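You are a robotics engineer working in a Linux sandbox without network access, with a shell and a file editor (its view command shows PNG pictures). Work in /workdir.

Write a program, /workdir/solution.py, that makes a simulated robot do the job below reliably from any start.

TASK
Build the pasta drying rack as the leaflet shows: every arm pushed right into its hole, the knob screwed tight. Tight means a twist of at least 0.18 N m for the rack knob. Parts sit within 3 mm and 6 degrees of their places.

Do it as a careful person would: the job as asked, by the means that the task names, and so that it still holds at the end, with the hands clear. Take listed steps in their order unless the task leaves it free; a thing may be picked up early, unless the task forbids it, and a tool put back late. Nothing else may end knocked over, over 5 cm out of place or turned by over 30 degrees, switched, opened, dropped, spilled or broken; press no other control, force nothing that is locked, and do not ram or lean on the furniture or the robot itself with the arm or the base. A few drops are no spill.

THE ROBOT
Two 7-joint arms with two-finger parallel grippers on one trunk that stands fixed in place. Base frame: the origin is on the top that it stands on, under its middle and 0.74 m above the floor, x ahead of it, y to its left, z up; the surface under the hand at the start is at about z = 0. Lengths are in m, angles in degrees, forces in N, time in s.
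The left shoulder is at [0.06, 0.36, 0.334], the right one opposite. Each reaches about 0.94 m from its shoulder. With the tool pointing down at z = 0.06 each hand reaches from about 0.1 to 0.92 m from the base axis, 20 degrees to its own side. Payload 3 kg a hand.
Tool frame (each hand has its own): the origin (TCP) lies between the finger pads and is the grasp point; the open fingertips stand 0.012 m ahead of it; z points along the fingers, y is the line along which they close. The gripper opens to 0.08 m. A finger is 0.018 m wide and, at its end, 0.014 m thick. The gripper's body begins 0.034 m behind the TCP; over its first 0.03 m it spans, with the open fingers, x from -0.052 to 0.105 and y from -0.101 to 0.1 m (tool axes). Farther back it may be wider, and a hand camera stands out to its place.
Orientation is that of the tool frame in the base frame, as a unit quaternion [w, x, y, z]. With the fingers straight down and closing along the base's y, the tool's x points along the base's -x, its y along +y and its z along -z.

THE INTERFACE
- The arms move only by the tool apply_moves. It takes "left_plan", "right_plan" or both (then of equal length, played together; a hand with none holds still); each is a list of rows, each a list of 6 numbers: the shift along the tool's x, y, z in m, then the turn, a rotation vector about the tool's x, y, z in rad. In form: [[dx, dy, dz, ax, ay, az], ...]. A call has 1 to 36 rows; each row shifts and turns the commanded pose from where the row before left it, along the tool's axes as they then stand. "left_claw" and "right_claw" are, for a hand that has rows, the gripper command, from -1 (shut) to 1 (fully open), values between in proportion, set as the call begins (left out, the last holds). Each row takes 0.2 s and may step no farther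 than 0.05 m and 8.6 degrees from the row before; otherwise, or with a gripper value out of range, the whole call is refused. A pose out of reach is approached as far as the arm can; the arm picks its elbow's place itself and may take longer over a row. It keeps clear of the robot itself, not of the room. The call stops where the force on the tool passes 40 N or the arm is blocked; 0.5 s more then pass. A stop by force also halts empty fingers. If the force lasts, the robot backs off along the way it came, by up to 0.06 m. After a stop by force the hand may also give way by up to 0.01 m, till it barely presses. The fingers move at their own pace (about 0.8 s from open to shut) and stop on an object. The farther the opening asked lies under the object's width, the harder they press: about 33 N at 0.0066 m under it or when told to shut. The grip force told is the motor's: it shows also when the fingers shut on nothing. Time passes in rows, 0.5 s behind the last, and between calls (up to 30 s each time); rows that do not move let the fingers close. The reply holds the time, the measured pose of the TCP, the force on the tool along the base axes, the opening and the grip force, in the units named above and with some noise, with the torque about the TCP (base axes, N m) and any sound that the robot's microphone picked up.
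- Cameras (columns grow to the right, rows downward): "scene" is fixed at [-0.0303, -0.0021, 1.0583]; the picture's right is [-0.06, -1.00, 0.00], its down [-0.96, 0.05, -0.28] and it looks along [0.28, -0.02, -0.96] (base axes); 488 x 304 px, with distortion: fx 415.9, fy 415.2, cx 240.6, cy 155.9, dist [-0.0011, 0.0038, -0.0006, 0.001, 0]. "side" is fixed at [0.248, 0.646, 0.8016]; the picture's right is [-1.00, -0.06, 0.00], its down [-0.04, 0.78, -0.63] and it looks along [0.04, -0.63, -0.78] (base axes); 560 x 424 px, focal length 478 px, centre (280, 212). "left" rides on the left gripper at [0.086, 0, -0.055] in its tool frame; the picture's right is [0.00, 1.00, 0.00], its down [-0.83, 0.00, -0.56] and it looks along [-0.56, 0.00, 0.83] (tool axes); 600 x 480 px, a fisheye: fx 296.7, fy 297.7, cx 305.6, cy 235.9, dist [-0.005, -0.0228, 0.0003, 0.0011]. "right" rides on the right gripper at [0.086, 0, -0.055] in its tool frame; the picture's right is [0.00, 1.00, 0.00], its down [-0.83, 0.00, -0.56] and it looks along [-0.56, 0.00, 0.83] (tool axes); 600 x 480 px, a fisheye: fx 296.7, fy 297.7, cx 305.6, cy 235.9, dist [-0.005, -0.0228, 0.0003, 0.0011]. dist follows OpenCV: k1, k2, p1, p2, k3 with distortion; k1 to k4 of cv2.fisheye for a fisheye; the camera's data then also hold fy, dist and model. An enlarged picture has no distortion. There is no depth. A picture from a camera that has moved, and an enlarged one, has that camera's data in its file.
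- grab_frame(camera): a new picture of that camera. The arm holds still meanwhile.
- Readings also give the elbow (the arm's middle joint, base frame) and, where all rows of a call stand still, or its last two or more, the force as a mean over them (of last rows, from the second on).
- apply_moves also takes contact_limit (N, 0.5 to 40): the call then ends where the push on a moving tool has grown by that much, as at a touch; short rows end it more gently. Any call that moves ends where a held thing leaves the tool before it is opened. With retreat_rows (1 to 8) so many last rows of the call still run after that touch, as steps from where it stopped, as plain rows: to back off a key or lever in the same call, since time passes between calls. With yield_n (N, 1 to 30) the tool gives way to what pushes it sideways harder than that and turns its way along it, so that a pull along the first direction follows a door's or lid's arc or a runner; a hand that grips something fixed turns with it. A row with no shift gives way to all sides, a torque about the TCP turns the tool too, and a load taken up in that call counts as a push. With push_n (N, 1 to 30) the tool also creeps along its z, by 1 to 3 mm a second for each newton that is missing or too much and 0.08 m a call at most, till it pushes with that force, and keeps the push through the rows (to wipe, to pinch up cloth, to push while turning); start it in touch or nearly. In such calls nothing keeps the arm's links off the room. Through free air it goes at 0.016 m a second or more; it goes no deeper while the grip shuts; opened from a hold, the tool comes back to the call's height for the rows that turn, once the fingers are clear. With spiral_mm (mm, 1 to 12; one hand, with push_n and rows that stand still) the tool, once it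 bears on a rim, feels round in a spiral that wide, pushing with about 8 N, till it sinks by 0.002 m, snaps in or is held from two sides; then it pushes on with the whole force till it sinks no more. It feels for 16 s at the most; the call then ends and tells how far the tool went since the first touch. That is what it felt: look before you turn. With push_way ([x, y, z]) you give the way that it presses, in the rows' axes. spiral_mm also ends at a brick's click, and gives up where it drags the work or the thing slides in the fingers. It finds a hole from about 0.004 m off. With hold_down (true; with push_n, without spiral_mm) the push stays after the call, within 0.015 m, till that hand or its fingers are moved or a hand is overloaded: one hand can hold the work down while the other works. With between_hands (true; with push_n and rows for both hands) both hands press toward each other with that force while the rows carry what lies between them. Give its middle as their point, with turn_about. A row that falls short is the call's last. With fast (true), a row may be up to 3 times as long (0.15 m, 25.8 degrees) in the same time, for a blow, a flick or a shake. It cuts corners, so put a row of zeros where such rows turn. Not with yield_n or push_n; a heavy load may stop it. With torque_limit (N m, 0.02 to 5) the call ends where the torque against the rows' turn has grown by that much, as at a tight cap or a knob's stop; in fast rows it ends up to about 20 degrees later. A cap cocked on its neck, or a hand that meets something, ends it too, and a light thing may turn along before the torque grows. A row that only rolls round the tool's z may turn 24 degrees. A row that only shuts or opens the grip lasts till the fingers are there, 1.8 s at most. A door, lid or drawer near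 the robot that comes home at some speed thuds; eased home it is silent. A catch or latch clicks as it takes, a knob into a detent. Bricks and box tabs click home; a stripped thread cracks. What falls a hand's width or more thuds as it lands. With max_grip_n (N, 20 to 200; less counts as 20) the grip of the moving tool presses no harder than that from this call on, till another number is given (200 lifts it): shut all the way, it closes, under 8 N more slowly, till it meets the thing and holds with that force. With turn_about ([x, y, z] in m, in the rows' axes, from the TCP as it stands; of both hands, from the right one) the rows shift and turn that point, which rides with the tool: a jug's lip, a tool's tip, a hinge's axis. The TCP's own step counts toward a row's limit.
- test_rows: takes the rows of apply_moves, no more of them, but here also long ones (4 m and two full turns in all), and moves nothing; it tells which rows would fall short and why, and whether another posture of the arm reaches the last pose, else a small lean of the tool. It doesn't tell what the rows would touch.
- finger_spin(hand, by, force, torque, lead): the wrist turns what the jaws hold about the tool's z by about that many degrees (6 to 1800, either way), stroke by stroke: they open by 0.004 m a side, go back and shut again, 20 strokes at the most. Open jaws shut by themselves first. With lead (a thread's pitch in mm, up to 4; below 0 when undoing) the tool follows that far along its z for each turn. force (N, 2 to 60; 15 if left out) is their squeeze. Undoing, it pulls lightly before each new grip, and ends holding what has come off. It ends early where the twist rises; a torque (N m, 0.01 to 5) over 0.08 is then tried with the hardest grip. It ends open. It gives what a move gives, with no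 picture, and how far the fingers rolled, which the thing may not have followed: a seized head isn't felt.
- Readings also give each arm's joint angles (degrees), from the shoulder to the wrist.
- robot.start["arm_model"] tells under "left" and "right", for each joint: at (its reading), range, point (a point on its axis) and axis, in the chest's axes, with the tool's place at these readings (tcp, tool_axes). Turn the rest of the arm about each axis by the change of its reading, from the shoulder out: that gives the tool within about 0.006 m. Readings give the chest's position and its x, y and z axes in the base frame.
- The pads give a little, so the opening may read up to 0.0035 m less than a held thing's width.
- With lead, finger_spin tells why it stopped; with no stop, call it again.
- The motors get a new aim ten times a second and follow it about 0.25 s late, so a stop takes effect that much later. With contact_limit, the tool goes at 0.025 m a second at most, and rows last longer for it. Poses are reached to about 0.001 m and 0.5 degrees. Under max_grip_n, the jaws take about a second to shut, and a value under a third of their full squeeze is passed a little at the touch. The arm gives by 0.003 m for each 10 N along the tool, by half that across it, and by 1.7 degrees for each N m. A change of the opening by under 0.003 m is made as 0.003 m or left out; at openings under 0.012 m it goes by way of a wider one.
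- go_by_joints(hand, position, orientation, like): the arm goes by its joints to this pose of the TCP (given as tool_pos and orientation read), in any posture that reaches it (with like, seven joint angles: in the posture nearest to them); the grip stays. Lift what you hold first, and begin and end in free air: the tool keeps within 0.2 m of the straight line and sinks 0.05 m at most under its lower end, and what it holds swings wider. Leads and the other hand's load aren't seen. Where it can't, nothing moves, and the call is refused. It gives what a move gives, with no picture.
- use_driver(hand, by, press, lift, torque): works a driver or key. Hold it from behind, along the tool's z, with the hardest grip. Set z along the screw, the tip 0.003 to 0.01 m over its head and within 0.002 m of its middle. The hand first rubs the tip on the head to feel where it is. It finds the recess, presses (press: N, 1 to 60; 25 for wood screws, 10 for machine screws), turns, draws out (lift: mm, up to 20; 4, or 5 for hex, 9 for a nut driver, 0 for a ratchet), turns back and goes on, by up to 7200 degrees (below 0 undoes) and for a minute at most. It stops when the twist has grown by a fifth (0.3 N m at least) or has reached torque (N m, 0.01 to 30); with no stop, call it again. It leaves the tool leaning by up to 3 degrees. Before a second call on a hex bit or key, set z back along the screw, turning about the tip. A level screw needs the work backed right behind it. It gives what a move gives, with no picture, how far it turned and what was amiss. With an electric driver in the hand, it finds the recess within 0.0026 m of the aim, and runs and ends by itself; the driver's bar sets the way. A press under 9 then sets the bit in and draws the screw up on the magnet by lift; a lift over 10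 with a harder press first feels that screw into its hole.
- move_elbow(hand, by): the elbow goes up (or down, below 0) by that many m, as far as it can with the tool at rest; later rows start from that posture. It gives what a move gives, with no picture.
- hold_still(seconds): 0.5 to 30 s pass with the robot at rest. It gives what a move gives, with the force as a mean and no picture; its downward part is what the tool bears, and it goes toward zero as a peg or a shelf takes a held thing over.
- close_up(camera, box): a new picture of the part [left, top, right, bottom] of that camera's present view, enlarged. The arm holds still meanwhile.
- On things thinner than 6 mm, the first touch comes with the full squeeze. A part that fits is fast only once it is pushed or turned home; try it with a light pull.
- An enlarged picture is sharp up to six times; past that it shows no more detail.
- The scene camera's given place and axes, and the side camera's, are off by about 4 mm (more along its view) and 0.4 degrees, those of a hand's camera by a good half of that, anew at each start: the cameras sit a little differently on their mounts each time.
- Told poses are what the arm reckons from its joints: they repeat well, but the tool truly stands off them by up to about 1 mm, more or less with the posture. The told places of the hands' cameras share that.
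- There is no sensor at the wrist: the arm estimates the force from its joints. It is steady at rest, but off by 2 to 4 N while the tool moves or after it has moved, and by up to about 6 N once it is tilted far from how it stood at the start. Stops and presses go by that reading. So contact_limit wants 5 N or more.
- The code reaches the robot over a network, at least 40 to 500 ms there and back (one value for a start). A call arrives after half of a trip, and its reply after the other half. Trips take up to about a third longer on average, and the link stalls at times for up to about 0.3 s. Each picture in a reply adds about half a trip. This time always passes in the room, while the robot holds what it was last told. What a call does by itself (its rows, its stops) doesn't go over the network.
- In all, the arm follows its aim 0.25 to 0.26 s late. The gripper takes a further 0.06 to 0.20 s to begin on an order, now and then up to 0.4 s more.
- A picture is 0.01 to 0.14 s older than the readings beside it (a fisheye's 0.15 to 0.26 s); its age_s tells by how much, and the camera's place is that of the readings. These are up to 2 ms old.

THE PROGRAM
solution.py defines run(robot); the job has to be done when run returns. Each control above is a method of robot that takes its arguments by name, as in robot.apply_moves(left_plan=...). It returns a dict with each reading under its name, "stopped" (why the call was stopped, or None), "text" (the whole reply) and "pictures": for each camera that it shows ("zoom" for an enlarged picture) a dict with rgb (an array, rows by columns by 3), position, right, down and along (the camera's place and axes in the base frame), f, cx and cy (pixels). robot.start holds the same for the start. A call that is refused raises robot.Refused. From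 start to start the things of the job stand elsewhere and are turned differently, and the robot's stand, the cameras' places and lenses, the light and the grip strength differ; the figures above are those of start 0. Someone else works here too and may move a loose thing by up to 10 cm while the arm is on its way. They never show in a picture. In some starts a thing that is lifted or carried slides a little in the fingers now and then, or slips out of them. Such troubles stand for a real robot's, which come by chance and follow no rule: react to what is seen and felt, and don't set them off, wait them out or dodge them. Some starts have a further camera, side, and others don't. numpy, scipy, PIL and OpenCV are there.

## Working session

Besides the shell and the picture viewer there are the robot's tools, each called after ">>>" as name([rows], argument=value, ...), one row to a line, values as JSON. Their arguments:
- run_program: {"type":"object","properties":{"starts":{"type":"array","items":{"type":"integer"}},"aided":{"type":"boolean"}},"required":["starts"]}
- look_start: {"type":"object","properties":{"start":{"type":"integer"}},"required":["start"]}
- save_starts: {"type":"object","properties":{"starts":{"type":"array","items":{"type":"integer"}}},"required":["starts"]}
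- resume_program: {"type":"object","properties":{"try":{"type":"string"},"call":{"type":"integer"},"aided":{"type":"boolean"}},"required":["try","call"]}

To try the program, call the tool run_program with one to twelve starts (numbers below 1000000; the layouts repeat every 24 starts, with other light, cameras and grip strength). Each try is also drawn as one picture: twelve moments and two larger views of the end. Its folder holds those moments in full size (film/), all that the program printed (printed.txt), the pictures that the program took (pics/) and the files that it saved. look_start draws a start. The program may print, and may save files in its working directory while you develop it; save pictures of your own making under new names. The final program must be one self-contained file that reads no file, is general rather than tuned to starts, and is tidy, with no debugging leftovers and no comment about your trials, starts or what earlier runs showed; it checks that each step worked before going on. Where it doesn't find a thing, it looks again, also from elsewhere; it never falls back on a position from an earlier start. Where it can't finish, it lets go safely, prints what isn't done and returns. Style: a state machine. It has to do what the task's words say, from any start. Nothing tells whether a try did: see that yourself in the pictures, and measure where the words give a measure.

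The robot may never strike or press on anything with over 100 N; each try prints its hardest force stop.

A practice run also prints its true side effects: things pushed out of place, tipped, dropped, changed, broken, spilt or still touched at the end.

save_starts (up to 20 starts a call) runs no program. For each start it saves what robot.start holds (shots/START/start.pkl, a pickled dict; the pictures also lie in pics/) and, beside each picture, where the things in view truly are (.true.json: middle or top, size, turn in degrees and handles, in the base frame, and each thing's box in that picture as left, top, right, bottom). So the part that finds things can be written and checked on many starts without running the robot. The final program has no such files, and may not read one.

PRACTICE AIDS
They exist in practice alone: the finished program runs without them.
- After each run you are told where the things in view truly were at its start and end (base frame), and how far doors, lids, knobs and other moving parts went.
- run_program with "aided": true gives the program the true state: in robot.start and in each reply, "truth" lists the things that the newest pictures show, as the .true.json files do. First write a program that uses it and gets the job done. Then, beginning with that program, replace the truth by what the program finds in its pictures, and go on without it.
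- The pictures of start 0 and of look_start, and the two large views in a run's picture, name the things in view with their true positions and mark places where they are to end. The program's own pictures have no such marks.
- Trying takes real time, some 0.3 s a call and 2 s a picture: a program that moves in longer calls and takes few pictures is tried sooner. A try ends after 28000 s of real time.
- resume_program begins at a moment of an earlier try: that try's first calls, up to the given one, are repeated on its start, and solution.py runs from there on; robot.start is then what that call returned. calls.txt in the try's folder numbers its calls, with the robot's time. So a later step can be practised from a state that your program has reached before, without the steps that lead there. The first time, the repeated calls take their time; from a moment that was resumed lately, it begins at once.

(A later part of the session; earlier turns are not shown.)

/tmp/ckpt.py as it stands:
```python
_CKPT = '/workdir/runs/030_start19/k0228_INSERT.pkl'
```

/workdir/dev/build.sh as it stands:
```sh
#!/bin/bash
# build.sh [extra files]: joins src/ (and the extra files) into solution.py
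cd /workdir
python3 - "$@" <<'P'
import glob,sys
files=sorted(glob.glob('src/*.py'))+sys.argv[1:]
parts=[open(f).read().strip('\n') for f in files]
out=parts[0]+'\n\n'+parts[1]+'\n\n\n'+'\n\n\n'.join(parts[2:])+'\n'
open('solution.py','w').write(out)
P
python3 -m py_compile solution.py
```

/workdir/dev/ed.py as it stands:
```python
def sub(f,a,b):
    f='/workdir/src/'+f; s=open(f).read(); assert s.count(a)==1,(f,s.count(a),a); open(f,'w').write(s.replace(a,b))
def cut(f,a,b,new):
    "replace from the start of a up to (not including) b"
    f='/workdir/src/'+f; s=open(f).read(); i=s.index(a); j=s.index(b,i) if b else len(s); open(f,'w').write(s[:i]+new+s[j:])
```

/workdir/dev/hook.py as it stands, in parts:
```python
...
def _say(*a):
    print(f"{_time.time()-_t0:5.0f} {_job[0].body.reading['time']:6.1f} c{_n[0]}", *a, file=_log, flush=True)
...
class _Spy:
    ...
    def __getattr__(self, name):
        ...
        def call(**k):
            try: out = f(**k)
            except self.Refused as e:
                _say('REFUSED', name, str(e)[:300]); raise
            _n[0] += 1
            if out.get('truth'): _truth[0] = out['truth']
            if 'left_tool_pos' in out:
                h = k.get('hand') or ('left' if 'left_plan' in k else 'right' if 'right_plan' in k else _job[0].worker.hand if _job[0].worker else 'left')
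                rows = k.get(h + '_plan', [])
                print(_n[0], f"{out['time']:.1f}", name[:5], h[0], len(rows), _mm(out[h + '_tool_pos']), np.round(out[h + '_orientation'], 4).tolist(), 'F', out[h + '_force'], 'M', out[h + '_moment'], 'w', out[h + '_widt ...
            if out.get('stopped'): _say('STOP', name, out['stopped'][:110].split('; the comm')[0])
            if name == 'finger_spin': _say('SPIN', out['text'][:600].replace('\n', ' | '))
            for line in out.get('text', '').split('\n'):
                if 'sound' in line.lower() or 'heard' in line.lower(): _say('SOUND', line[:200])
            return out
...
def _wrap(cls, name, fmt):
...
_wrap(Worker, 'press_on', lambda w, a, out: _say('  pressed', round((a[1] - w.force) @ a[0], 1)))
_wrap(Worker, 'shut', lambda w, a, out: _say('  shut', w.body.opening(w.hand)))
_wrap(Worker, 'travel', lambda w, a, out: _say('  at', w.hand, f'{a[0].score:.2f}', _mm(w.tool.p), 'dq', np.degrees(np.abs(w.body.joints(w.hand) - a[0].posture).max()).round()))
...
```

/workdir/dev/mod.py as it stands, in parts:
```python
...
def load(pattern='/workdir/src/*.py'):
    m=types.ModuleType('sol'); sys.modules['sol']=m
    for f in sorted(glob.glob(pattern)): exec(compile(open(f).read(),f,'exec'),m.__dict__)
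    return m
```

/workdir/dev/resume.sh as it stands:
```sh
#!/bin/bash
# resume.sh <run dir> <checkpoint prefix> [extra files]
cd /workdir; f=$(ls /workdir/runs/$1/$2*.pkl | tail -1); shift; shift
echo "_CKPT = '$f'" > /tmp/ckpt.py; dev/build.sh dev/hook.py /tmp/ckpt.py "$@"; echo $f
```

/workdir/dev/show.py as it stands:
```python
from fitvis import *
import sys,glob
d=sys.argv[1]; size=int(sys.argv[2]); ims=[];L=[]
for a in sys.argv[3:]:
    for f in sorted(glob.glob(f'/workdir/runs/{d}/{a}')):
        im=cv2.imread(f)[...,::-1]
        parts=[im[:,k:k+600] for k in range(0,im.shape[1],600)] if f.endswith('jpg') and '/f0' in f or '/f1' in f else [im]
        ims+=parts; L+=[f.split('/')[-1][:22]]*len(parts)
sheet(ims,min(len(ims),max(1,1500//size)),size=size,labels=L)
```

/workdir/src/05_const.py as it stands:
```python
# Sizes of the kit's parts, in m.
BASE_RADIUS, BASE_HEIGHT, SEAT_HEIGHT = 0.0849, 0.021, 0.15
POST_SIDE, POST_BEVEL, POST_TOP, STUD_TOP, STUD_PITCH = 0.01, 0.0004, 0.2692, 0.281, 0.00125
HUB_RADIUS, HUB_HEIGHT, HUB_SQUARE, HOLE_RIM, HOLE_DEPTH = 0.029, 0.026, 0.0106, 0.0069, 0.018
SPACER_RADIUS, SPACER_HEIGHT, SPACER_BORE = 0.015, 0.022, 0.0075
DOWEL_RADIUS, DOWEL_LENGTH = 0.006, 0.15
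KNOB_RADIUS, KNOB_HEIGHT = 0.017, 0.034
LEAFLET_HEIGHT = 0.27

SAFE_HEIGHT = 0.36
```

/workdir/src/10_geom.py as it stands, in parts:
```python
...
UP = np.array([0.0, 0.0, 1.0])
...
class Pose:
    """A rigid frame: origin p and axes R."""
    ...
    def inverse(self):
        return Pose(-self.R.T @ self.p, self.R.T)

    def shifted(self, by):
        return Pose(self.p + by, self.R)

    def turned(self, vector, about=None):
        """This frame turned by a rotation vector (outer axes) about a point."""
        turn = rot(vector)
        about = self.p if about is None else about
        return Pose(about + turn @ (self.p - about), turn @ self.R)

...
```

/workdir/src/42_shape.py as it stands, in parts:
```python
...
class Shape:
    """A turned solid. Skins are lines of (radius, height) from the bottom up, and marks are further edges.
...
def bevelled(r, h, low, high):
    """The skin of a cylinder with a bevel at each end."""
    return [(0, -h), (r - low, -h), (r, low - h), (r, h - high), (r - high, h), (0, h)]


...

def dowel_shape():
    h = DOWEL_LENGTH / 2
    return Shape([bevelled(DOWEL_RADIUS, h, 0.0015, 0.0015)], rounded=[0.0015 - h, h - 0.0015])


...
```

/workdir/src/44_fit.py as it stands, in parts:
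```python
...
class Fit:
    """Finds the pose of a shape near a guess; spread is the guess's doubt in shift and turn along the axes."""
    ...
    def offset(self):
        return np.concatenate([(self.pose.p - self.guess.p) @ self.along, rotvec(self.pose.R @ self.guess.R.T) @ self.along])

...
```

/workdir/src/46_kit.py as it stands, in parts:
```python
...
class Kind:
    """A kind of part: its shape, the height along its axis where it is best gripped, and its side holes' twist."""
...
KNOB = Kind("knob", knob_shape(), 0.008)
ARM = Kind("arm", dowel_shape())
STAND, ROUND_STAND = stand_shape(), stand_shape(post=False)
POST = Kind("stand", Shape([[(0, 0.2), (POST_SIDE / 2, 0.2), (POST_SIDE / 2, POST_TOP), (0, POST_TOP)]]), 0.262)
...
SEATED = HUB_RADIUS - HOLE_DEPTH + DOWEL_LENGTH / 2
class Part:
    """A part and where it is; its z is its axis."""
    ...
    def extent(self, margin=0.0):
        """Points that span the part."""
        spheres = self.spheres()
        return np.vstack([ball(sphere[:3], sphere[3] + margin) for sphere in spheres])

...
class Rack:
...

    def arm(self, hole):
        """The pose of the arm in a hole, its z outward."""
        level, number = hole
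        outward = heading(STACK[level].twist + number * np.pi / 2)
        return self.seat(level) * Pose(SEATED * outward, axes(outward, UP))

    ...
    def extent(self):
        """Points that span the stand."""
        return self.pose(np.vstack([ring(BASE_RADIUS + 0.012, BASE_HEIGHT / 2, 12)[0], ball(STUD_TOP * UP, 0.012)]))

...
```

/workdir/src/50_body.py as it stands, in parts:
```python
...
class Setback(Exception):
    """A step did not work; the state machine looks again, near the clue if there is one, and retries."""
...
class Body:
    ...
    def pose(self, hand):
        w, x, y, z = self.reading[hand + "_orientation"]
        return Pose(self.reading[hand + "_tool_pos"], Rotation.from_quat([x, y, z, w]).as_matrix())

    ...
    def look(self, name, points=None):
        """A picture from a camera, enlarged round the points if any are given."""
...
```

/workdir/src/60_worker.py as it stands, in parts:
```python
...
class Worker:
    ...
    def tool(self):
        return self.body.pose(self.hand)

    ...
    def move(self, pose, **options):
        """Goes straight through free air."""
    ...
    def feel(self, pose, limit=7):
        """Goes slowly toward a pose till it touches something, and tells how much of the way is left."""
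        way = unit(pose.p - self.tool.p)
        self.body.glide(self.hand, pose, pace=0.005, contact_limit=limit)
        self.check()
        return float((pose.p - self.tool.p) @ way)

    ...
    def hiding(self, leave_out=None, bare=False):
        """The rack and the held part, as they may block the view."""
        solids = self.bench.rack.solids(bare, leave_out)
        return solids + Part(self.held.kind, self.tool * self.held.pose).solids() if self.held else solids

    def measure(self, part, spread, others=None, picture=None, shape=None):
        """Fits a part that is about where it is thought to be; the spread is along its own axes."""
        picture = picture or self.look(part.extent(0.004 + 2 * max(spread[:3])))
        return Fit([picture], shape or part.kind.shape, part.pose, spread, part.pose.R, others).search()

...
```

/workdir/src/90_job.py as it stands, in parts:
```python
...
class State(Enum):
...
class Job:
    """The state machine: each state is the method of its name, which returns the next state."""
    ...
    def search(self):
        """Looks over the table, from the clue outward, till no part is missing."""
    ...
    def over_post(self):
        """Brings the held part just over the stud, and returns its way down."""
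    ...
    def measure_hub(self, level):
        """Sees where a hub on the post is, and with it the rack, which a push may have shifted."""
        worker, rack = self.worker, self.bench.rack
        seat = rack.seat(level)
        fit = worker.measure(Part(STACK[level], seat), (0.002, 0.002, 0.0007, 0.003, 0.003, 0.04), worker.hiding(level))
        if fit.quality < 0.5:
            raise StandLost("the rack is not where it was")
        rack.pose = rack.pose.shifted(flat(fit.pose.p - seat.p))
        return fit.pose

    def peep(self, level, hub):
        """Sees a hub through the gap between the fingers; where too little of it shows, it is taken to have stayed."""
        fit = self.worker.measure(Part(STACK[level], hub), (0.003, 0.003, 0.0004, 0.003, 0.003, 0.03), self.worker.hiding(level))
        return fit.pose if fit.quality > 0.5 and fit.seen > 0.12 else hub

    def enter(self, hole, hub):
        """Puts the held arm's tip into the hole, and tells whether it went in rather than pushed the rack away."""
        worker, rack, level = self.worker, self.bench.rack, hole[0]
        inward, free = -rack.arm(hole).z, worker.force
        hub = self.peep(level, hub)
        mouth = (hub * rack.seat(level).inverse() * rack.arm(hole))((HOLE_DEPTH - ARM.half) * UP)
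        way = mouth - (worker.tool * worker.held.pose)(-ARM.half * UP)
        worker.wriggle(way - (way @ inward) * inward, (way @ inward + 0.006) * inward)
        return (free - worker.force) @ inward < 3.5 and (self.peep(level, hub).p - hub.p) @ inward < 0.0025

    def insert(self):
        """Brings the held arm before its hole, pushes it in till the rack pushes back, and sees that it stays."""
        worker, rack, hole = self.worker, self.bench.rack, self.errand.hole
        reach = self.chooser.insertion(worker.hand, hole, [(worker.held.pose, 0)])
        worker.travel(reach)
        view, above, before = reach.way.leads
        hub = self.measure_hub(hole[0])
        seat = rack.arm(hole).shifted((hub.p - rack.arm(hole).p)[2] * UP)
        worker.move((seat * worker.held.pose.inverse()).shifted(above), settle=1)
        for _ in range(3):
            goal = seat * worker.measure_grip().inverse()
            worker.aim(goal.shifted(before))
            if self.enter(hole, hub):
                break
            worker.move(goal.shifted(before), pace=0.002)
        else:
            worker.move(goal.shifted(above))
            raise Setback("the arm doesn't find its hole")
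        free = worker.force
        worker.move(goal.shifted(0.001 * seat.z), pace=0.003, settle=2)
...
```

```bash
cd /workdir && cut -c7-200 runs/033_start19/log.txt | grep -v "measure_grip\| shut\| at " 
```

```text
 373.1 c234   fit measure q0.85 s0.88 p[290.9, -16.9, 162.6] d[0.7, -0.1, -0.4] [0.1, 0.0, -0.6] yaw0.2 
 377.5 c238   fit measure q0.78 s0.40 p[291.5, -16.8, 162.9] d[0.6, 0.1, 0.3] [0.0, 0.1, 0.4] yaw0.6 
 382.3 c240   fit measure q0.83 s0.51 p[290.6, -17.0, 163.0] d[-0.9, -0.2, 0.1] [-0.0, 0.0, -0.0] yaw0.6 
 382.3 c240   enter True F [1.7, 0.8, 0.5]
 386.1 c242   pressed 4.4
 390.5 c246   fit measure q0.82 s0.87 p[291.0, -16.9, 162.7] d[0.1, -0.1, -0.3] [0.0, -0.0, -0.5] yaw0.2 
 390.5 c247   fit measure q0.90 s0.84 p[203.5, -17.5, 160.1] d[-2.5, 0.6, 1.4] [-0.5, -1.6, 0.0] yaw-179.5 
 390.5 c247 INSERT -> CHOOSE 
 390.5 c247 CHOOSE -> PICK arm [389.4, 219.9, 23.4] left INSERT (0, 0) score 0.90 q[5.0, -1.0, 18.0, 164.0, 1.0, 17.0, 23.0]
 401.9 c253   fit measure q0.88 s1.00 p[389.0, 219.9, 24.2] d[0.9, -0.0, 0.4] [0.2, -0.1, -0.0] yaw-180.0 
 405.9 c255   feel left -0.3 F [0.9, 0.3, 0.6] off [0.3, -0.0, 0.3]
 409.4 c258 PICK -> INSERT 
 417.0 c262   fit measure q0.84 s0.84 p[289.7, -16.6, 163.4] d[-1.3, 0.3, 0.4] [-0.0, 0.1, -0.3] yaw0.5 
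 421.3 c266   fit measure q0.77 s0.42 p[289.8, -16.9, 163.4] d[0.1, -0.2, -0.0] [-0.0, -0.0, 0.7] yaw1.2 
 426.1 c268   fit measure q0.75 s0.50 p[289.6, -16.6, 163.3] d[-0.2, 0.3, -0.1] [-0.0, 0.0, 0.3] yaw1.5 
 426.1 c268   enter True F [2.4, -1.8, 1.0]
 432.2 c272   pressed 3.8
 436.7 c276   fit measure q0.78 s0.83 p[288.9, -16.8, 163.2] d[-0.8, -0.1, 0.3] [-0.0, 0.1, 0.2] yaw1.0 
 436.7 c277   fit measure q0.87 s0.84 p[376.0, -15.1, 160.3] d[-3.1, -0.4, 0.3] [0.1, -1.6, -0.0] yaw0.8 
 436.7 c277 INSERT -> CHOOSE 
 436.7 c277 CHOOSE -> PICK spacer [360.3, -192.0, 19.0] right THREAD None score 0.26 q[27.0, 11.0, 6.0, 143.0, -8.0, 52.0, -117.0]
 452.4 c284   fit measure q0.80 s1.00 p[362.5, -192.3, 16.9] d[2.1, 0.7, -2.0] [-1.9, 0.5, -0.0] yaw-3.5 
 455.0 c286 STOP apply_moves stopped in row 8 (right hand): the force on the tool changed by as much as was asked
 457.6 c286   feel left 2.3 F [1.5, 1.5, 2.1] off [0.2, -0.0, -2.3]
 461.8 c289 PICK -> THREAD 
 472.7 c295   fit measure_stand q0.84 s0.72 p[290.0, -17.0, 0.2] d[1.2, -0.2, 0.2] [0.0, -0.0, 0.0] yaw0.7 
 480.0 c299   feel left 0.3 F [2.4, -0.8, -1.5] off [0.0, 0.2, -0.3]
 484.0 c303   fit measure q0.80 s0.86 p[290.2, -17.0, 187.6] d[0.3, 0.0, 0.5] [0.1, 0.3, 0.0] yaw0.7 
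 484.0 c303 THREAD -> CHOOSE 
 484.0 c303 CHOOSE -> PICK white hub [247.0, 329.9, 22.3] right THREAD None score 0.34 q[37.0, 57.0, 43.0, 83.0, -18.0, 53.0, 91.0]
 493.8 c307   fit measure q0.96 s1.00 p[248.4, 330.0, 21.3] d[1.4, 0.1, -1.0] [-0.6, -0.5, 0.0] yaw-0.0 
 497.8 c309   feel left -0.4 F [0.9, 0.9, 1.0] off [0.3, 0.5, 0.4]
 501.7 c312 PICK -> THREAD 
 508.0 c317   fit measure_stand q0.90 s0.70 p[289.9, -17.0, -0.4] d[0.0, 0.1, -0.5] [-0.0, 0.0, -0.0] yaw0.7 
 515.5 c321   feel left -0.2 F [1.1, -1.1, 1.0] off [0.2, -0.1, 0.3]
 519.6 c325   fit measure q0.86 s0.92 p[289.9, -16.8, 211.2] d[-0.0, 0.2, 0.5] [-0.0, -0.1, -0.6] yaw0.1 
 519.6 c325 THREAD -> CHOOSE 
 519.6 c325 CHOOSE -> PICK arm [396.7, -272.9, 24.5] right INSERT (2, 3) score 0.94 q[-8.0, -3.0, 23.0, 166.0, 4.0, 17.0, 10.0]
 525.4 c328   fit measure q0.89 s1.00 p[397.4, -274.0, 24.1] d[-0.4, -1.1, -0.7] [-0.3, 0.2, 0.0] yaw-177.4 
 529.3 c330   feel left 0.2 F [2.7, 2.0, -0.8] off [0.0, -0.3, -0.2]
 533.0 c333 PICK -> INSERT 
 538.1 c336   fit measure q0.82 s0.94 p[290.2, -16.9, 211.6] d[0.3, 0.0, 0.9] [0.0, 0.0, 0.6] yaw1.3 
 543.8 c341   fit measure q0.70 s0.35 p[290.0, -16.9, 211.3] d[-0.2, -0.0, -0.3] [0.0, 0.0, -0.5] yaw0.9 
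 548.6 c343   fit measure q0.80 s0.47 p[290.0, -16.3, 211.1] d[-0.0, 0.6, -0.2] [0.1, 0.0, -1.9] yaw-1.1 
 548.6 c343   enter True F [0.0, -0.8, 0.7]
 554.7 c347   pressed 4.2
 559.3 c351   fit measure q0.50 s0.92 p[290.1, -16.6, 210.3] d[-0.1, 0.3, -0.3] [0.0, 0.0, -0.4] yaw0.3 
 559.3 c352   fit measure q0.69 s0.86 p[335.9, -92.7, 208.2] d[-3.4, -0.5, 2.5] [0.8, -1.4, -0.0] yaw-58.4 
 559.3 c352 INSERT -> CHOOSE 
 559.3 c352 CHOOSE -> PICK arm [389.5, 260.2, 22.7] left INSERT (2, 1) score 0.72 q[12.0, -3.0, 5.0, 166.0, 1.0, 16.0, 17.0]
 569.8 c357   fit measure q0.94 s1.00 p[389.7, 260.0, 23.5] d[0.8, -0.2, -0.2] [0.1, -0.3, -0.0] yaw-179.9 
 573.7 c359   feel left -0.1 F [1.3, -0.8, 2.3] off [-0.4, -0.1, 0.1]
 576.9 c362 PICK -> INSERT 
 581.1 c365   fit measure q0.44 s0.94 p[289.9, -17.1, 211.2] d[-0.1, -0.5, 0.6] [-0.0, 0.1, -0.4] yaw0.4 
 581.1 c365 SETBACK insert the rack is not where it was
 581.1 c365 RECOVER -> FINISH 
 581.1 c365 FINISH -> END 
```

```bash
cd /workdir && ./py dev/show.py 033_start19 480 'f0336*' 'f0341*' 'f0351*' 'f0352*' 'f0365*' 'f0284*'; ls shots/0 shots/0/pics | head -30; python3 -c "
import json,glob
d=json.load(open(sorted(glob.glob('shots/0/pics/*scene.true.json'))[0]))
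print(type(d)); print(json.dumps(d)[:900])"
```

```text
shots/0:
pics
start.pkl

shots/0/pics:
000_left.json
000_left.png
000_left.true.json
000_right.json
000_right.png
000_right.true.json
000_scene.json
000_scene.png
000_scene.true.json
000_side.json
000_side.png
000_side.true.json
<class 'dict'>
{"time_s": 0.0, "things": [{"name": "pasta rack stand", "centre": [0.226, -0.043, 0.141], "size": [0.17, 0.17, 0.281], "yaw": 176.0, "tilt": 0, "foot_top_z": [0.0, 0.281], "box": [218, 141, 284, 208]}, {"name": "green rack hub", "centre": [0.029, 0.1, 0.013], "size": [0.058, 0.058, 0.026], "yaw": -106.0, "tilt": 0, "foot_top_z": [0.0, 0.026], "box": [185, 243, 209, 269]}, {"name": "rack arm", "centre": [0.34, 0.34, 0.024], "size": [0.15, 0.012, 0.012], "yaw": 0.0, "tilt": 0, "foot_top_z": [0.018, 0.03], "box": [99, 113, 105, 167]}, {"name": "rack arm", "centre": [0.334, -0.232, 0.024], "size": [0.15, 0.012, 0.012], "yaw": 1.0, "tilt": 0, "foot_top_z": [0.018, 0.03], "box": [314, 103, 326, 158]}, {"name": "rack arm", "centre": [0.34, 0.3, 0.024], "size": [0.15, 0.012, 0.012], "yaw": 0.0, "tilt": 0, "foot_top_z": [0.018, 0.03], "box": [114, 112, 120, 167]}, {"name": "rack arm", "centre": [
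```

View /workdir/dev/v.png

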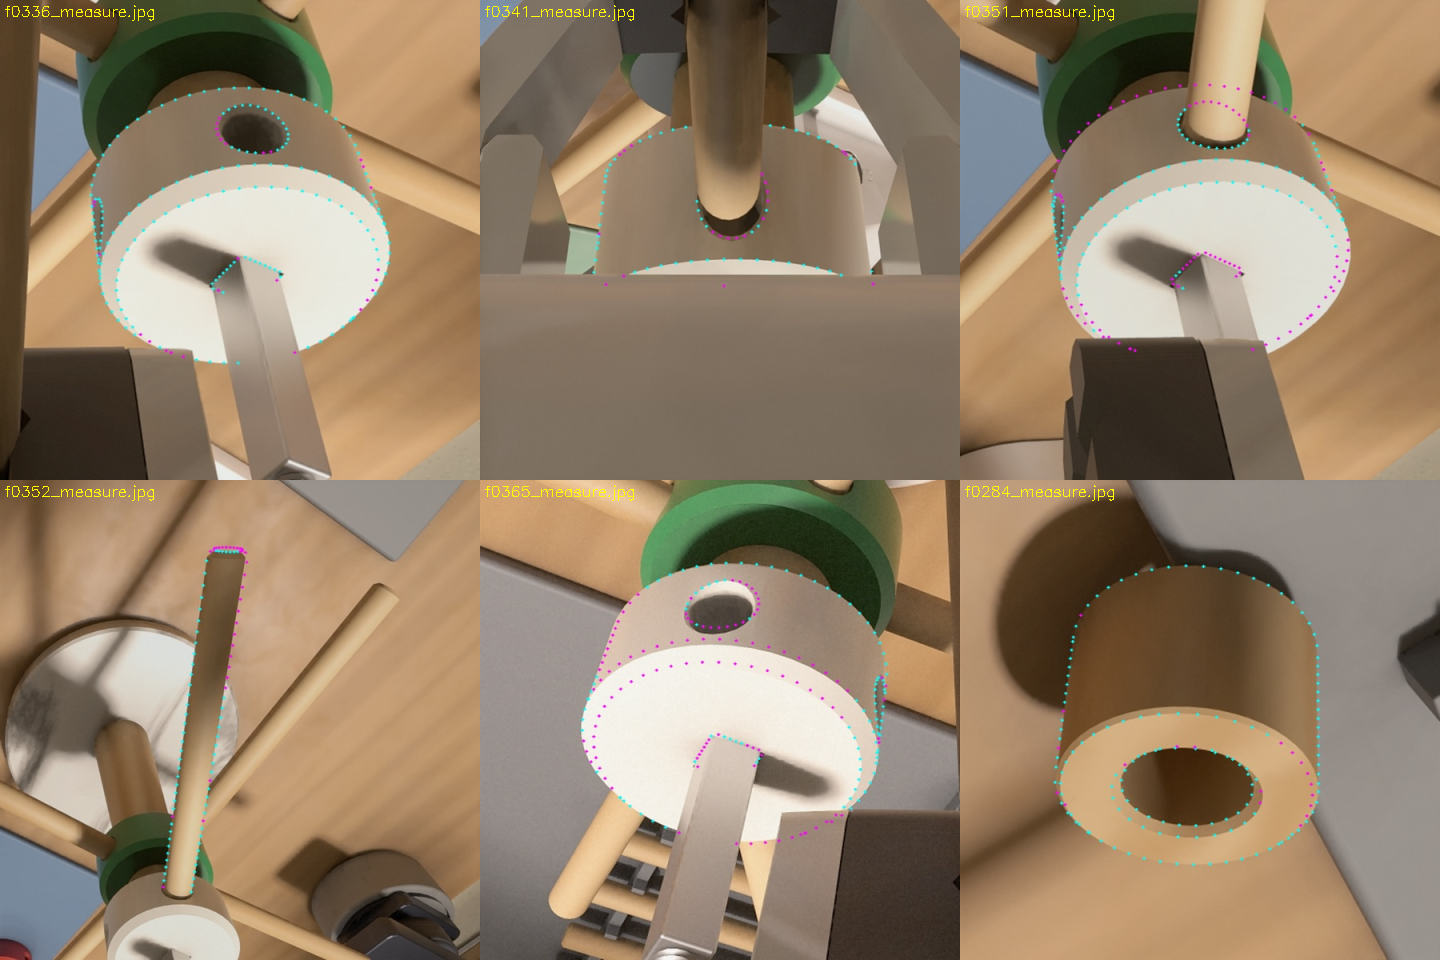

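```bash
cd /workdir && ./py - <<'P'
from ed import *
sub('42_shape.py','''def dowel_shape():
    h = DOWEL_LENGTH / 2
    return Shape([bevelled(DOWEL_RADIUS, h, 0.0015, 0.0015)], rounded=[0.0015 - h, h - 0.0015])''','''def dowel_shape(middle=0.0):
    skin = np.array(bevelled(DOWEL_RADIUS, DOWEL_LENGTH / 2, 0.0015, 0.0015)) + (0, middle)
    return Shape([skin], rounded=skin[2:4, 1])''')
sub('46_kit.py','''ARM = Kind("arm", dowel_shape())
''','''ARM, ARM_FROM_TIP = Kind("arm", dowel_shape()), dowel_shape(DOWEL_LENGTH / 2)
''')
sub('90_job.py','(0.002, 0.002, 0.0007, 0.003, 0.003, 0.04), worker.hiding(level))','(0.002, 0.002, 0.0007, 0.02, 0.02, 0.04), worker.hiding(level))')
sub('90_job.py','''        hub = self.measure_hub(hole[0])
        fit = worker.measure(Part(ARM, seat), (0.003, 0.003, 0.003, 0.04, 0.04, 0), worker.hiding())
        if fit.quality < 0.5:
            raise Setback("the arm is not in its hole", seat.p)
        print("out", round(1000 * (np.linalg.norm(fit.pose.p - hub.p) - SEATED), 1))
''','''        if self.measure_play(hole) is None:
            raise Setback("the arm is not in its hole", seat.p)
''')
sub('90_job.py','''    def peep(self''','''    def measure_play(self, hole):
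        """Sees how far the arm in a hole is from the hole's bottom; None if there is no arm in it."""
        worker, rack = self.worker, self.bench.rack
        seat = rack.arm(hole, self.measure_hub(hole[0]))
        tip = (seat * Pose(-ARM.half * UP)).turned(-DROOP * seat.y)
        fit = Fit([worker.look(Part(ARM, seat).extent(0.012))], ARM_FROM_TIP, tip,
                  (0.0007, 0.0007, 0.004, 0.03, 0.025, 0), tip.R, worker.hiding(hole)).search()
        return fit.offset()[2] if fit.quality > 0.5 else None

    def peep(self''')
sub('90_job.py','''(hub * rack.seat(level).inverse() * rack.arm(hole))((HOLE''','''rack.arm(hole, hub)((HOLE''')
sub('46_kit.py','''    def arm(self, hole):
        """The pose of the arm in a hole, its z outward."""''','''    def arm(self, hole, hub=None):
        """The pose of the arm in a hole, its z outward, with the hub at its seat or where it was seen."""''')
sub('46_kit.py','return self.seat(level) * Pose(SEATED','return (hub or self.seat(level)) * Pose(SEATED')
sub('05_const.py','DOWEL_RADIUS, DOWEL_LENGTH = 0.006, 0.15','DOWEL_RADIUS, DOWEL_LENGTH, DROOP = 0.006, 0.15, np.radians(2)')
P
python3 - <<'P'
s=open('/workdir/dev/hook.py').read()
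s=s.replace("_wrap(Worker, 'shut'","""_wrap(Job, 'measure_play', lambda j, a, out: _say('  play', a[0], out and round(out * 1000, 1)))
_wrap(Worker, 'shut'""")
open('/workdir/dev/hook.py','w').write(s)
P
dev/resume.sh 033_start19 k0333
```

```text
/workdir/runs/033_start19/k0333_INSERT.pkl
```

>>> resume_program(try="033_start19", call=333)

```text
start 19: the program ran to its end; ended at 1221 s after 321 calls; force stops 0; side effects: none; picture: runs/034_start19/film.png
truly, at the start (base frame, m): pasta rack stand middle [0.29, -0.016, 0.141], turned -179.0 degrees; green rack hub middle [0.146, 0.134, 0.013], turned 118.0 degrees; rack arm middle [0.39, 0.34, 0.024], turned 0.0 degrees; rack arm middle [0.396, -0.234, 0.024], turned 2.0 degrees; rack arm middle [0.39, 0.3, 0.024], turned 0.0 degrees; rack arm middle [0.397, -0.273, 0.024], turned 2.0 degrees; rack spacer middle [0.251, -0.23, 0.019], turned -111.0 degrees; white rack hub middle [0.248, 0.33, 0.021], turned -60.0 degrees; rack arm middle [0.39, 0.26, 0.024], turned 0.0 degrees; rack arm middle [0.398, -0.313, 0.024], turned 2.0 degrees; rack arm middle [0.39, 0.22, 0.024], turned 0.0 degrees; rack arm middle [0.4, -0.353, 0.024], turned 2.0 degrees; rack spacer middle [0.361, -0.192, 0.016], turned 17.0 degrees; red rack hub middle [0.248, 0.24, 0.021], turned -30.0 degrees; rack arm middle [0.39, 0.18, 0.024], turned 0.0 degrees; rack arm middle [0.401, -0.393, 0.024], turned 2.0 degrees
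truly, at the end (base frame, m): pasta rack stand middle [0.29, -0.016, 0.141], turned -179.0 degrees; green rack hub middle [0.29, -0.017, 0.163], turned 91.0 degrees; rack arm middle [0.366, -0.059, 0.256], turned 150.0 degrees; rack arm middle [0.203, -0.017, 0.16], turned 1.0 degrees; rack arm middle [0.365, 0.028, 0.208], turned -149.0 degrees; rack arm middle [0.334, -0.092, 0.208], turned 121.0 degrees; rack spacer middle [0.291, -0.017, 0.235], turned -68.0 degrees; white rack hub middle [0.29, -0.017, 0.211], turned -59.0 degrees; rack arm middle [0.245, 0.058, 0.208], turned -59.0 degrees; rack arm middle [0.215, -0.061, 0.208], turned -149.0 degrees; rack arm middle [0.377, -0.015, 0.16], turned -179.0 degrees; rack arm middle [0.247, -0.092, 0.256], turned 60.0 degrees; rack spacer middle [0.29, -0.017, 0.187], turned 23.0 degrees; red rack hub middle [0.29, -0.017, 0.259], turned -30.0 degrees; rack arm middle [0.291, -0.104, 0.16], turned -89.0 degrees; rack arm middle [0.215, 0.028, 0.256], turned 149.0 degrees
left 0.007341994103622685 [ 0.2899 -0.0163  0.3046]
time: 1111.9
left_tool_pos: [0.1947, 0.4145, 0.4975]
left_orientation: [-0.014, 0.0, 1.0, -0.005]
left_force: [2.2, 0.8, 1.5]
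left_mean force: [2.2, 0.77, 1.49]
left_moment: [0.13, 0.25, 0.03]
left_width: 0.0275
left_gripper_force: 0.0
left_joint angles: [-21.4, -72.2, -0.2, 144.0, -0.2, 109.9, -21.6]
left_elbow: [-0.1968, 0.26, 0.509]
right_tool_pos: [0.2899, -0.016, 0.2981]
right_orientation: [0 [ 0.2899 -0.016   0.2981]
time: 1178.7
left_tool_pos: [0.1947, 0.4146, 0.4975]
left_orientation: [-0.014, 0.0, 1.0, -0.005]
left_force: [1.5, 0.6, 1.3]
left_mean force: [1.61, 0.61, 1.32]
left_moment: [0.13, 0.16, 0.12]
left_width: 0.0275
left_gripper_force: 0.1
left_joint angles: [-21.4, -72.2, -0.2, 144.0, -0.2, 109.9, -21.6]
left_elbow: [-0.1968, 0.26, 0.509]
right_tool_pos: [0.2897, -0.0166, 0.2952]
right_orientation:  [ 0.2897 -0.0166  0.2952]
time: 1204.3
left_tool_pos: [0.1947, 0.4145, 0.4975]
left_orientation: [-0.014, 0.0, 1.0, -0.005]
left_force: [1.1, 0.6, 1.0]
left_mean force: [1.14, 0.62, 1.03]
left_moment: [0.17, 0.1, 0.14]
left_width: 0.0275
left_gripper_force: 0.0
left_joint angles: [-21.4, -72.2, -0.2, 144.0, -0.2, 109.9, -21.6]
left_elbow: [-0.1968, 0.26, 0.509]
right_tool_pos: [0.2892, -0.0163, 0.2944]
right_orientation: [ [ 0.2892 -0.0163  0.2944]
time: 1217.8
left_tool_pos: [0.1947, 0.4145, 0.4975]
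left_orientation: [-0.014, 0.0, 1.0, -0.005]
left_force: [1.1, 0.6, 1.1]
left_mean force: [1.09, 0.57, 1.1]
left_moment: [0.19, 0.11, 0.14]
left_width: 0.0275
left_gripper_force: 0.1
left_joint angles: [-21.4, -72.2, -0.2, 144.0, -0.2, 109.9, -21.6]
left_elbow: [-0.1968, 0.26, 0.509]
right_tool_pos: [0.2891, -0.0164, 0.2943]
right_orientation: [ [ 0.2891 -0.0164  0.2943]
```

```bash
cd /workdir && cut -c7-200 runs/034_start19/log.txt | grep  "play\|enter\|pressed\|STOP\|SETB\|SOUND\|REFUS\|grope" | cut -c1-100; grep -A12 "SCREW" runs/034_start19/log.txt | grep -v SPIN | cut -c1-200 | tail -22; grep finge runs/034_start19/moves.txt | cut -c1-400; grep -v "^left_\|^right_\|^time" runs/034_start19/printed.txt | head
```

```text
 549.8 c344   enter True F [1.3, -1.2, 0.5]
 557.2 c349   pressed 4.8
 562.3 c354   fit measure_play q0.92 s0.82 p[296.4, -27.6, 211.4] d[-0.0, 0.2, 1.4] [0.3, -1.0, 0.0]
 562.3 c354   play (2, 3) 1.4
 594.8 c374   enter True F [0.0, -0.1, 1.6]
 601.0 c378   pressed 4.9
 605.5 c383   fit measure_play q0.89 s0.84 p[283.6, -6.1, 211.4] d[0.0, -0.2, 1.1] [0.4, 0.0, -0.0] 
 605.5 c383   play (2, 1) 1.1
 642.5 c404   enter True F [1.5, -0.6, 1.3]
 647.5 c407   pressed 4.2
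 652.5 c412   fit measure_play q0.86 s0.83 p[279.0, -21.9, 211.2] d[-0.1, 0.1, 1.0] [-0.3, -0.2, -0.
 652.5 c412   play (2, 2) 1.0
 694.8 c434   enter True F [1.6, 0.2, 1.7]
 703.4 c440   pressed 3.0
 707.8 c445   fit measure_play q0.85 s0.84 p[300.0, -10.9, 211.2] d[-0.1, -0.0, 0.9] [-0.1, -0.8, -0
 707.8 c445   play (2, 0) 0.9
 741.9 c466 STOP apply_moves stopped in row 7 (left hand): the force on the tool changed by as much 
 748.6 c468   grope True [290.3, -16.9, 287.0] [2.4, -1.3, 2.1]
 748.6 c469 STOP apply_moves stopped in row 6 (left hand): the force on the tool changed by as much 
 755.3 c471   grope True [289.8, -16.5, 267.4] [0.1, 3.5, 2.1]
 849.3 c528   enter True F [0.7, -0.2, 0.8]
 854.3 c531   pressed 4.6
 859.1 c536   fit measure_play q0.85 s0.81 p[282.9, -27.1, 258.9] d[0.0, 0.1, 1.4] [-0.4, -0.3, 0.0]
 859.1 c536   play (4, 2) 1.4
 904.1 c560   enter True F [0.1, -0.8, 0.8]
 907.9 c562   pressed 5.0
 912.5 c567   fit measure_play q0.84 s0.81 p[300.6, -22.8, 258.9] d[-0.1, 0.0, 1.5] [-0.2, -0.8, 0.0
 912.5 c567   play (4, 3) 1.5
 930.3 c576 REFUSED go_by_joints it found no way there; nothing moved
 953.5 c591   enter True F [1.9, 0.2, -0.6]
 957.2 c593   pressed 5.1
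 962.0 c598   fit measure_play q0.89 s0.84 p[279.4, -11.9, 258.7] d[-0.0, -0.3, 1.1] [-1.3, -0.6, 0.
 962.0 c598   play (4, 1) 1.1
1000.1 c620   enter True F [1.7, -0.5, 1.6]
1005.1 c623   pressed 5.0
1009.4 c628   fit measure_play q0.73 s0.84 p[296.1, -6.8, 258.8] d[0.0, 0.1, 1.3] [0.1, -0.2, -0.0] 
1009.4 c628   play (4, 0) 1.3
1041.4 c647 STOP apply_moves stopped in row 3 (right hand): the force on the tool changed by as much
1178.7 c650 STOP finger_spin the twist at the wrist rose to the torque asked for
1204.3 c651 STOP finger_spin the twist at the wrist rose to the torque asked for
  661 1009.4 c628 CHOOSE -> PICK knob [479.7, -525.0, 18.9] right SCREW None score 0.90 q[0.0, 11.0, -20.0, 147.0, 8.0, 23.0, -177.0]
  664 1015.0 c630   at right 0.90 [480.4, -523.9, 101.6] dq 1.0
  665 1015.0 c631   fit measure q0.77 s1.00 p[479.6, -525.2, 17.0] d[-0.2, 0.1, -1.9] [0.0, -0.6, 0.0] yaw89.9 
  667 1019.1 c633   feel left 0.2 F [0.4, -0.6, 1.4] off [-0.2, 0.3, -0.2]
  668 1020.5 c634   shut 0.0326
  672 1022.5 c636   fit measure_grip q0.73 s0.93 p[480.3, -526.0, 91.5] d[0.7, 0.5, -0.2] [-0.3, 0.1, 0.0] yaw89.6 
  672 1022.5 c636 PICK -> SCREW 
  689 1037.1 c641   at right 0.96 [290.5, -17.7, 359.9] dq 2.0
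  692 1037.1 c643   fit measure_stand q0.74 s0.43 p[290.3, -16.8, 0.3] d[0.3, 0.7, 0.2] [0.0, -0.0, -0.0] yaw0.7 
  694 1037.1 c644   fit measure_grip q0.70 s0.94 p[290.8, -18.3, 351.9] d[-1.1, 0.5, 0.0] [-0.1, 0.2, 0.0] yaw165.6 
  700 1041.4 c647 STOP apply_moves stopped in row 3 (right hand): the force on the tool changed by as much as was asked
  700 1042.9 c647   feel left 7.3 F [1.9, 0.8, 1.4] off [-0.1, -0.1, -7.3]
  953 1178.7 c650 STOP finger_spin the twist at the wrist rose to the torque asked for
  972 1204.3 c651 STOP finger_spin the twist at the wrist rose to the torque asked for
  974 1220.7 c653 SCREW -> CHOOSE 
  974 1220.7 c653 CHOOSE -> INSPECT 
  974 1220.7 c653 INSPECT -> FINISH 
  974 1220.7 c653 FINISH -> END 
648 1111.9 finge r 0 [289.9, -16.0, 298.1] [0.001, 0.675, 0.738, 0.0] F [1.7, -0.2, 0.8] M [-0.17, 0.22, -0.15] w 0.051 q [3.0, -32.9, 50.4, 144.7, 28.5, 60.9, 118.6] 
649 1178.7 finge r 0 [289.7, -16.6, 295.2] [-0.005, 0.675, 0.738, 0.004] F [1.9, -0.4, 0.1] M [-0.18, 0.2, -0.12] w 0.051 q [4.0, -32.4, 49.6, 145.4, 28.8, 59.8, 118.5] 
650 1204.3 finge r 0 [289.2, -16.3, 294.4] [-0.001, -0.121, 0.993, 0.003] F [1.3, -0.7, 0.4] M [-0.09, 0.29, -0.31] w 0.0513 q [23.7, -24.4, 31.5, 146.2, 15.6, 55.7, 30.1] the twist at the wrist rose to the torque asked for
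651 1217.8 finge r 0 [289.1, -16.4, 294.3] [-0.002, -0.11, 0.994, 0.002] F [0.4, 0.6, 0.1] M [-0.13, 0.08, -0.06] w 0.0513 q [23.5, -24.3, 31.7, 146.1, 15.5, 55.9, 31.4] the twist at the wrist rose to the torque asked for
left 0.007341994103622685 [ 0.2899 -0.0163  0.3046]
```

View /workdir/runs/034_start19/film.png

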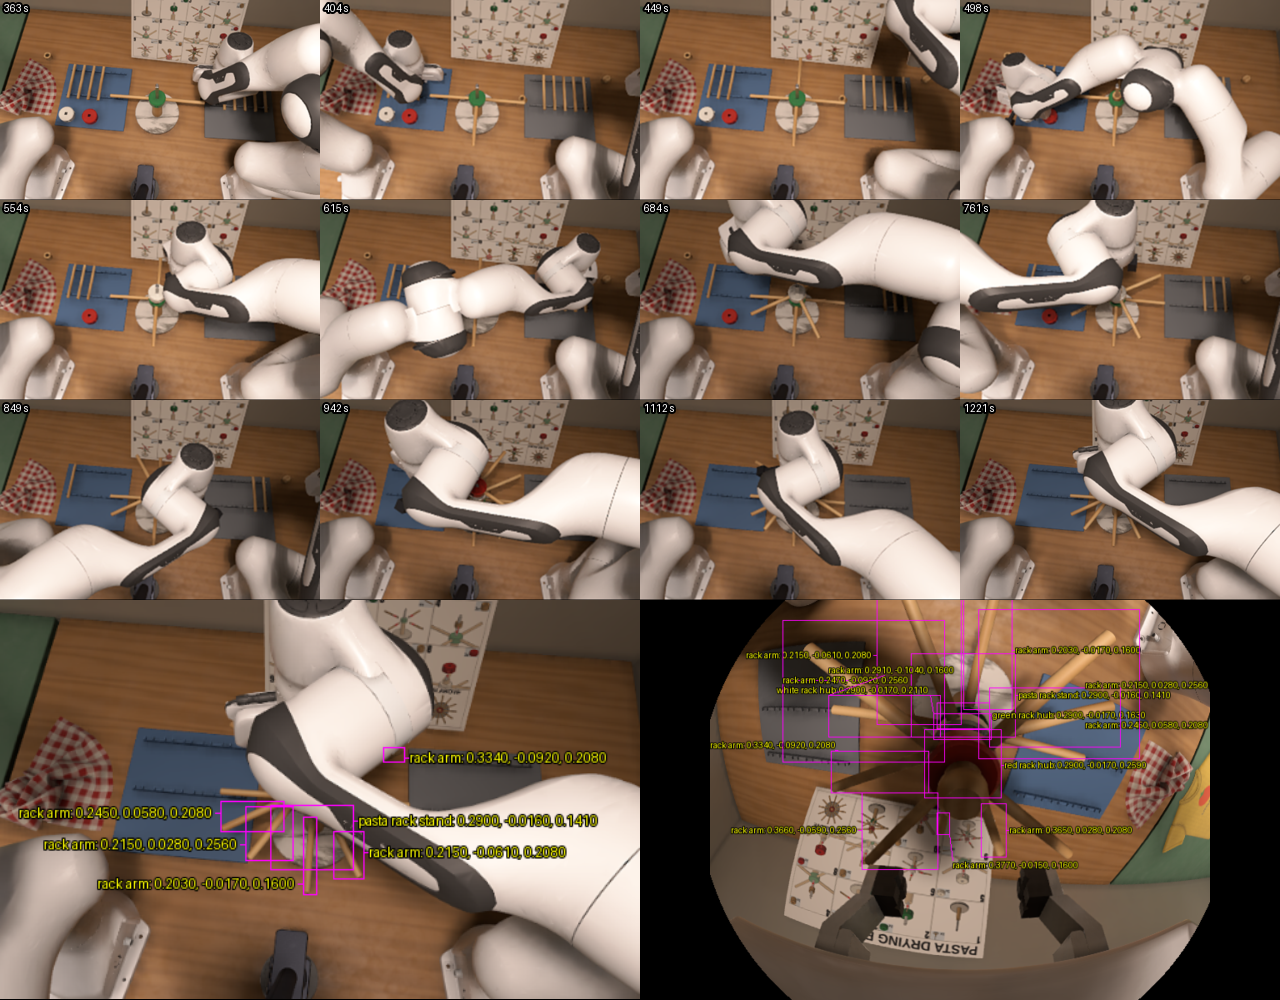

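```bash
cd /workdir && head -2 runs/034_start19/log.txt | cut -c1-100; python3 - <<'P'
s=open('/workdir/dev/hook.py').read()
s=s.replace("""_say('SPIN', out['text'][:600].replace('\\n', ' | '))""","""_say('SPIN', k, [l for l in out['text'].split('\\n') if not l.startswith(('left_', 'right_', 'chest', 'time'))], [x for x in out if not x.startswith(('left_', 'right_', 'chest', 'time'))], out[k['hand'] + '_tool_pos'], out[k['hand'] + '_moment'])""")
open('/workdir/dev/hook.py','w').write(s)
P
cat > /tmp/t1.py <<'P'
def _screw(self):
    worker, rack = self.worker, self.bench.rack
    way = self.over_post()
    worker.feel(way.goal, 5)
    def tr():
        worker.look()
        _say('TRUTH', [(t['name'][-6:], t['centre'], t['yaw'], t['tilt']) for t in _truth[0] if 'knob' in t['name'] or 'stand' in t['name'] or 'red' in t['name']])
    tr()
    for _ in range(6):
        self.body.reading = self.robot.finger_spin(hand=worker.hand, by=900, force=15, torque=0.25, lead=1.25)
        tr()
        if self.body.reading['stopped']: break
    for tq in (0.25, 0.32, 0.4, 0.6, 1.0):
        self.body.reading = self.robot.finger_spin(hand=worker.hand, by=90, force=40, torque=tq, lead=1.25)
        tr()
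    worker.held = None
    worker.move(worker.tool.shifted(0.08 * UP), settle=2)
    tr()
    return State.END
Job.screw = _screw
P
dev/resume.sh 034_start19 k0636 /tmp/t1.py
```

```text
  135  539.4 c336   at right 0.66 [397.0, -79.3, 344.5] dq 0.0
  137  539.4 c337   fit measure q0.83 s0.93 p[290.4, -17.0, 211.4] d[0.5, -0.1, 0.8] [0.0, 0.0, -3.0
/workdir/runs/034_start19/k0636_SCREW.pkl
```

>>> resume_program(try="034_start19", call=636, aided=true)

```text
start 19: the program ran to its end; ended at 1026 s after 2 calls; force stops 0; side effects: none; picture: runs/035_start19/film.png
truly, at the start (base frame, m): pasta rack stand middle [0.29, -0.016, 0.141], turned -179.0 degrees; green rack hub middle [0.146, 0.134, 0.013], turned 118.0 degrees; rack arm middle [0.39, 0.34, 0.024], turned 0.0 degrees; rack arm middle [0.396, -0.234, 0.024], turned 2.0 degrees; rack arm middle [0.39, 0.3, 0.024], turned 0.0 degrees; rack arm middle [0.397, -0.273, 0.024], turned 2.0 degrees; rack spacer middle [0.251, -0.23, 0.019], turned -111.0 degrees; white rack hub middle [0.248, 0.33, 0.021], turned -60.0 degrees; rack arm middle [0.39, 0.26, 0.024], turned 0.0 degrees; rack arm middle [0.398, -0.313, 0.024], turned 2.0 degrees; rack arm middle [0.39, 0.22, 0.024], turned 0.0 degrees; rack arm middle [0.4, -0.353, 0.024], turned 2.0 degrees; rack spacer middle [0.361, -0.192, 0.016], turned 17.0 degrees; red rack hub middle [0.248, 0.24, 0.021], turned -30.0 degrees; rack arm middle [0.39, 0.18, 0.024], turned 0.0 degrees; rack arm middle [0.401, -0.393, 0.024], turned 2.0 degrees
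truly, at the end (base frame, m): pasta rack stand middle [0.29, -0.017, 0.141], turned -179.0 degrees; green rack hub middle [0.29, -0.016, 0.163], turned 91.0 degrees; rack arm middle [0.367, -0.059, 0.256], turned 152.0 degrees; rack arm middle [0.203, -0.017, 0.159], turned 1.0 degrees; rack arm middle [0.364, 0.028, 0.207], turned -149.0 degrees; rack arm middle [0.334, -0.092, 0.207], turned 121.0 degrees; rack spacer middle [0.29, -0.016, 0.235], turned -77.0 degrees; white rack hub middle [0.29, -0.017, 0.211], turned -60.0 degrees; rack arm middle [0.245, 0.058, 0.207], turned -59.0 degrees; rack arm middle [0.215, -0.062, 0.207], turned -149.0 degrees; rack arm middle [0.376, -0.015, 0.16], turned -179.0 degrees; rack arm middle [0.247, -0.092, 0.256], turned 61.0 degrees; rack spacer middle [0.29, -0.017, 0.187], turned 23.0 degrees; red rack hub middle [0.29, -0.017, 0.259], turned -30.0 degrees; rack arm middle [0.291, -0.104, 0.159], turned -89.0 degrees; rack arm middle [0.215, 0.028, 0.256], turned 148.0 degrees
the knob slipped out
```

```bash
cd /workdir; grep "SPIN\|TRUTH\|SOUND\|feel" runs/035_start19/log.txt | cut -c1-520
```

```text
(no output)
```

```bash
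cd /workdir && cat runs/035_start19/log.txt | cut -c1-200; cut -c1-260 runs/035_start19/moves.txt; grep "^63[3-9]" runs/034_start19/moves.txt | cut -c1-220; tail -5 runs/035_start19/calls.txt; ls -t runs/035_start19/pics | head -5
```

```text
  727 1026.2 c638 RECOVER -> FINISH 
  727 1026.2 c638 FINISH -> END 
637 1022.0 hold_ r 0 [480.9, -524.6, 99.6] [-0.002, 0.965, -0.262, -0.003] F [1.1, 0.6, 0.7] M [-0.06, 0.1, -0.2] w 0.0 q [-2.3, 11.4, -17.6, 146.3, 8.9, 23.5, -177.5] 
638 1026.2 go_by r 0 [506.2, -371.3, 207.8] [0.014, -0.666, 0.745, -0.005] F [3.1, 0.9, 0.6] M [-0.06, 0.57, -0.22] w 0.0 q [1.8, -6.6, -3.5, 147.3, 0.5, 37.7, -85.6] 
633 1019.1 apply r 7 [479.3, -525.4, 25.2] [0.0, 0.966, -0.26, -0.003] F [0.4, -0.6, 1.4] M [-0.16, 0.13, -0.05] w 0.0507 q [-8.1, 24.2, -10.0, 143.7, 18.0, 13.4, -184.7] 
634 1020.5 apply r 1 [479.3, -525.3, 25.3] [-0.001, 0.967, -0.255, -0.003] F [1.1, -1.1, 2.1] M [-0.12, 0.1, -0.14] w 0.0326 q [-8.3, 24.2, -9.9, 143.7, 17.8, 13.4, -185.1] 
635 1022.5 apply r 6 [479.6, -525.4, 99.5] [-0.003, 0.965, -0.262, -0.003] F [0.5, -0.4, 0.1] M [0.11, 0.1, -0.15] w 0.0326 q [-3.5, 11.3, -16.7, 146.4, 8.8, 23.5, -177.6] 
637 1026.4 go_by r 0 [506.1, -372.8, 207.3] [0.015, -0.666, 0.746, -0.005] F [1.4, 0.0, 0.6] M [-0.02, 0.24, -0.09] w 0.0326 q [1.3, -6.6, -3.1, 147.4, 0.7, 37.5, -85.9] 
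638 1029.6 go_by r 0 [462.9, -264.8, 311.1] [0.05, -0.126, 0.987, -0.084] F [2.5, -2.7, -1.2] M [0.08, 0.24, -0.05] w 0.0326 q [6.8, -24.4, 9.7, 148.2, -8.1, 51.8, 6.0] 
639 1032.6 go_by r 0 [400.8, -125.4, 333.9] [0.004, 0.862, -0.504, 0.049] F [2.7, 0.2, 1.0] M [0.01, 0.33, -0.17] w 0.0326 q [30.5, -24.4, 5.7, 144.0, -3.5, 58.6, -82.0] 
634 1018.5 s apply_moves
635 1020.3 s apply_moves
636 1020.6 s close_up
637 1022.0 s hold_still
638 1026.2 s go_by_joints
699_zoom.json
699_zoom.png
```

```bash
cd /workdir && ls runs/035_start19/pics | tail -12 | tr '\n' ' '; ./py dev/show.py 035_start19 480 'pics/69[0-9]_zoom.png' 'film/11*'; diff <(cut -d' ' -f1,4 runs/034_start19/calls.txt | head -636) <(cut -d' ' -f1,4 runs/035_start19/calls.txt | head -636) | head -5; paste <(cut -d' ' -f1,2 runs/034_start19/calls.txt) <(cut -d' ' -f2 runs/035_start19/calls.txt) | awk 'NR%40==0' | head -20 | tr '\n' ';'
```

```text
699_zoom.json 699_zoom.png 40 55.1	55.1;80 98.1	98.1;120 191.2	191.2;160 258.3	258.3;200 320.1	320.1;240 382.6	382.6;280 445.9	445.9;320 512.5	512.5;360 574.0	574.0;400 636.3	636.2;440 703.4	702.9;480 770.8	770.3;520 839.0	838.4;560 904.4	902.0;600 968.1	965.1;640 1035.7	;
```

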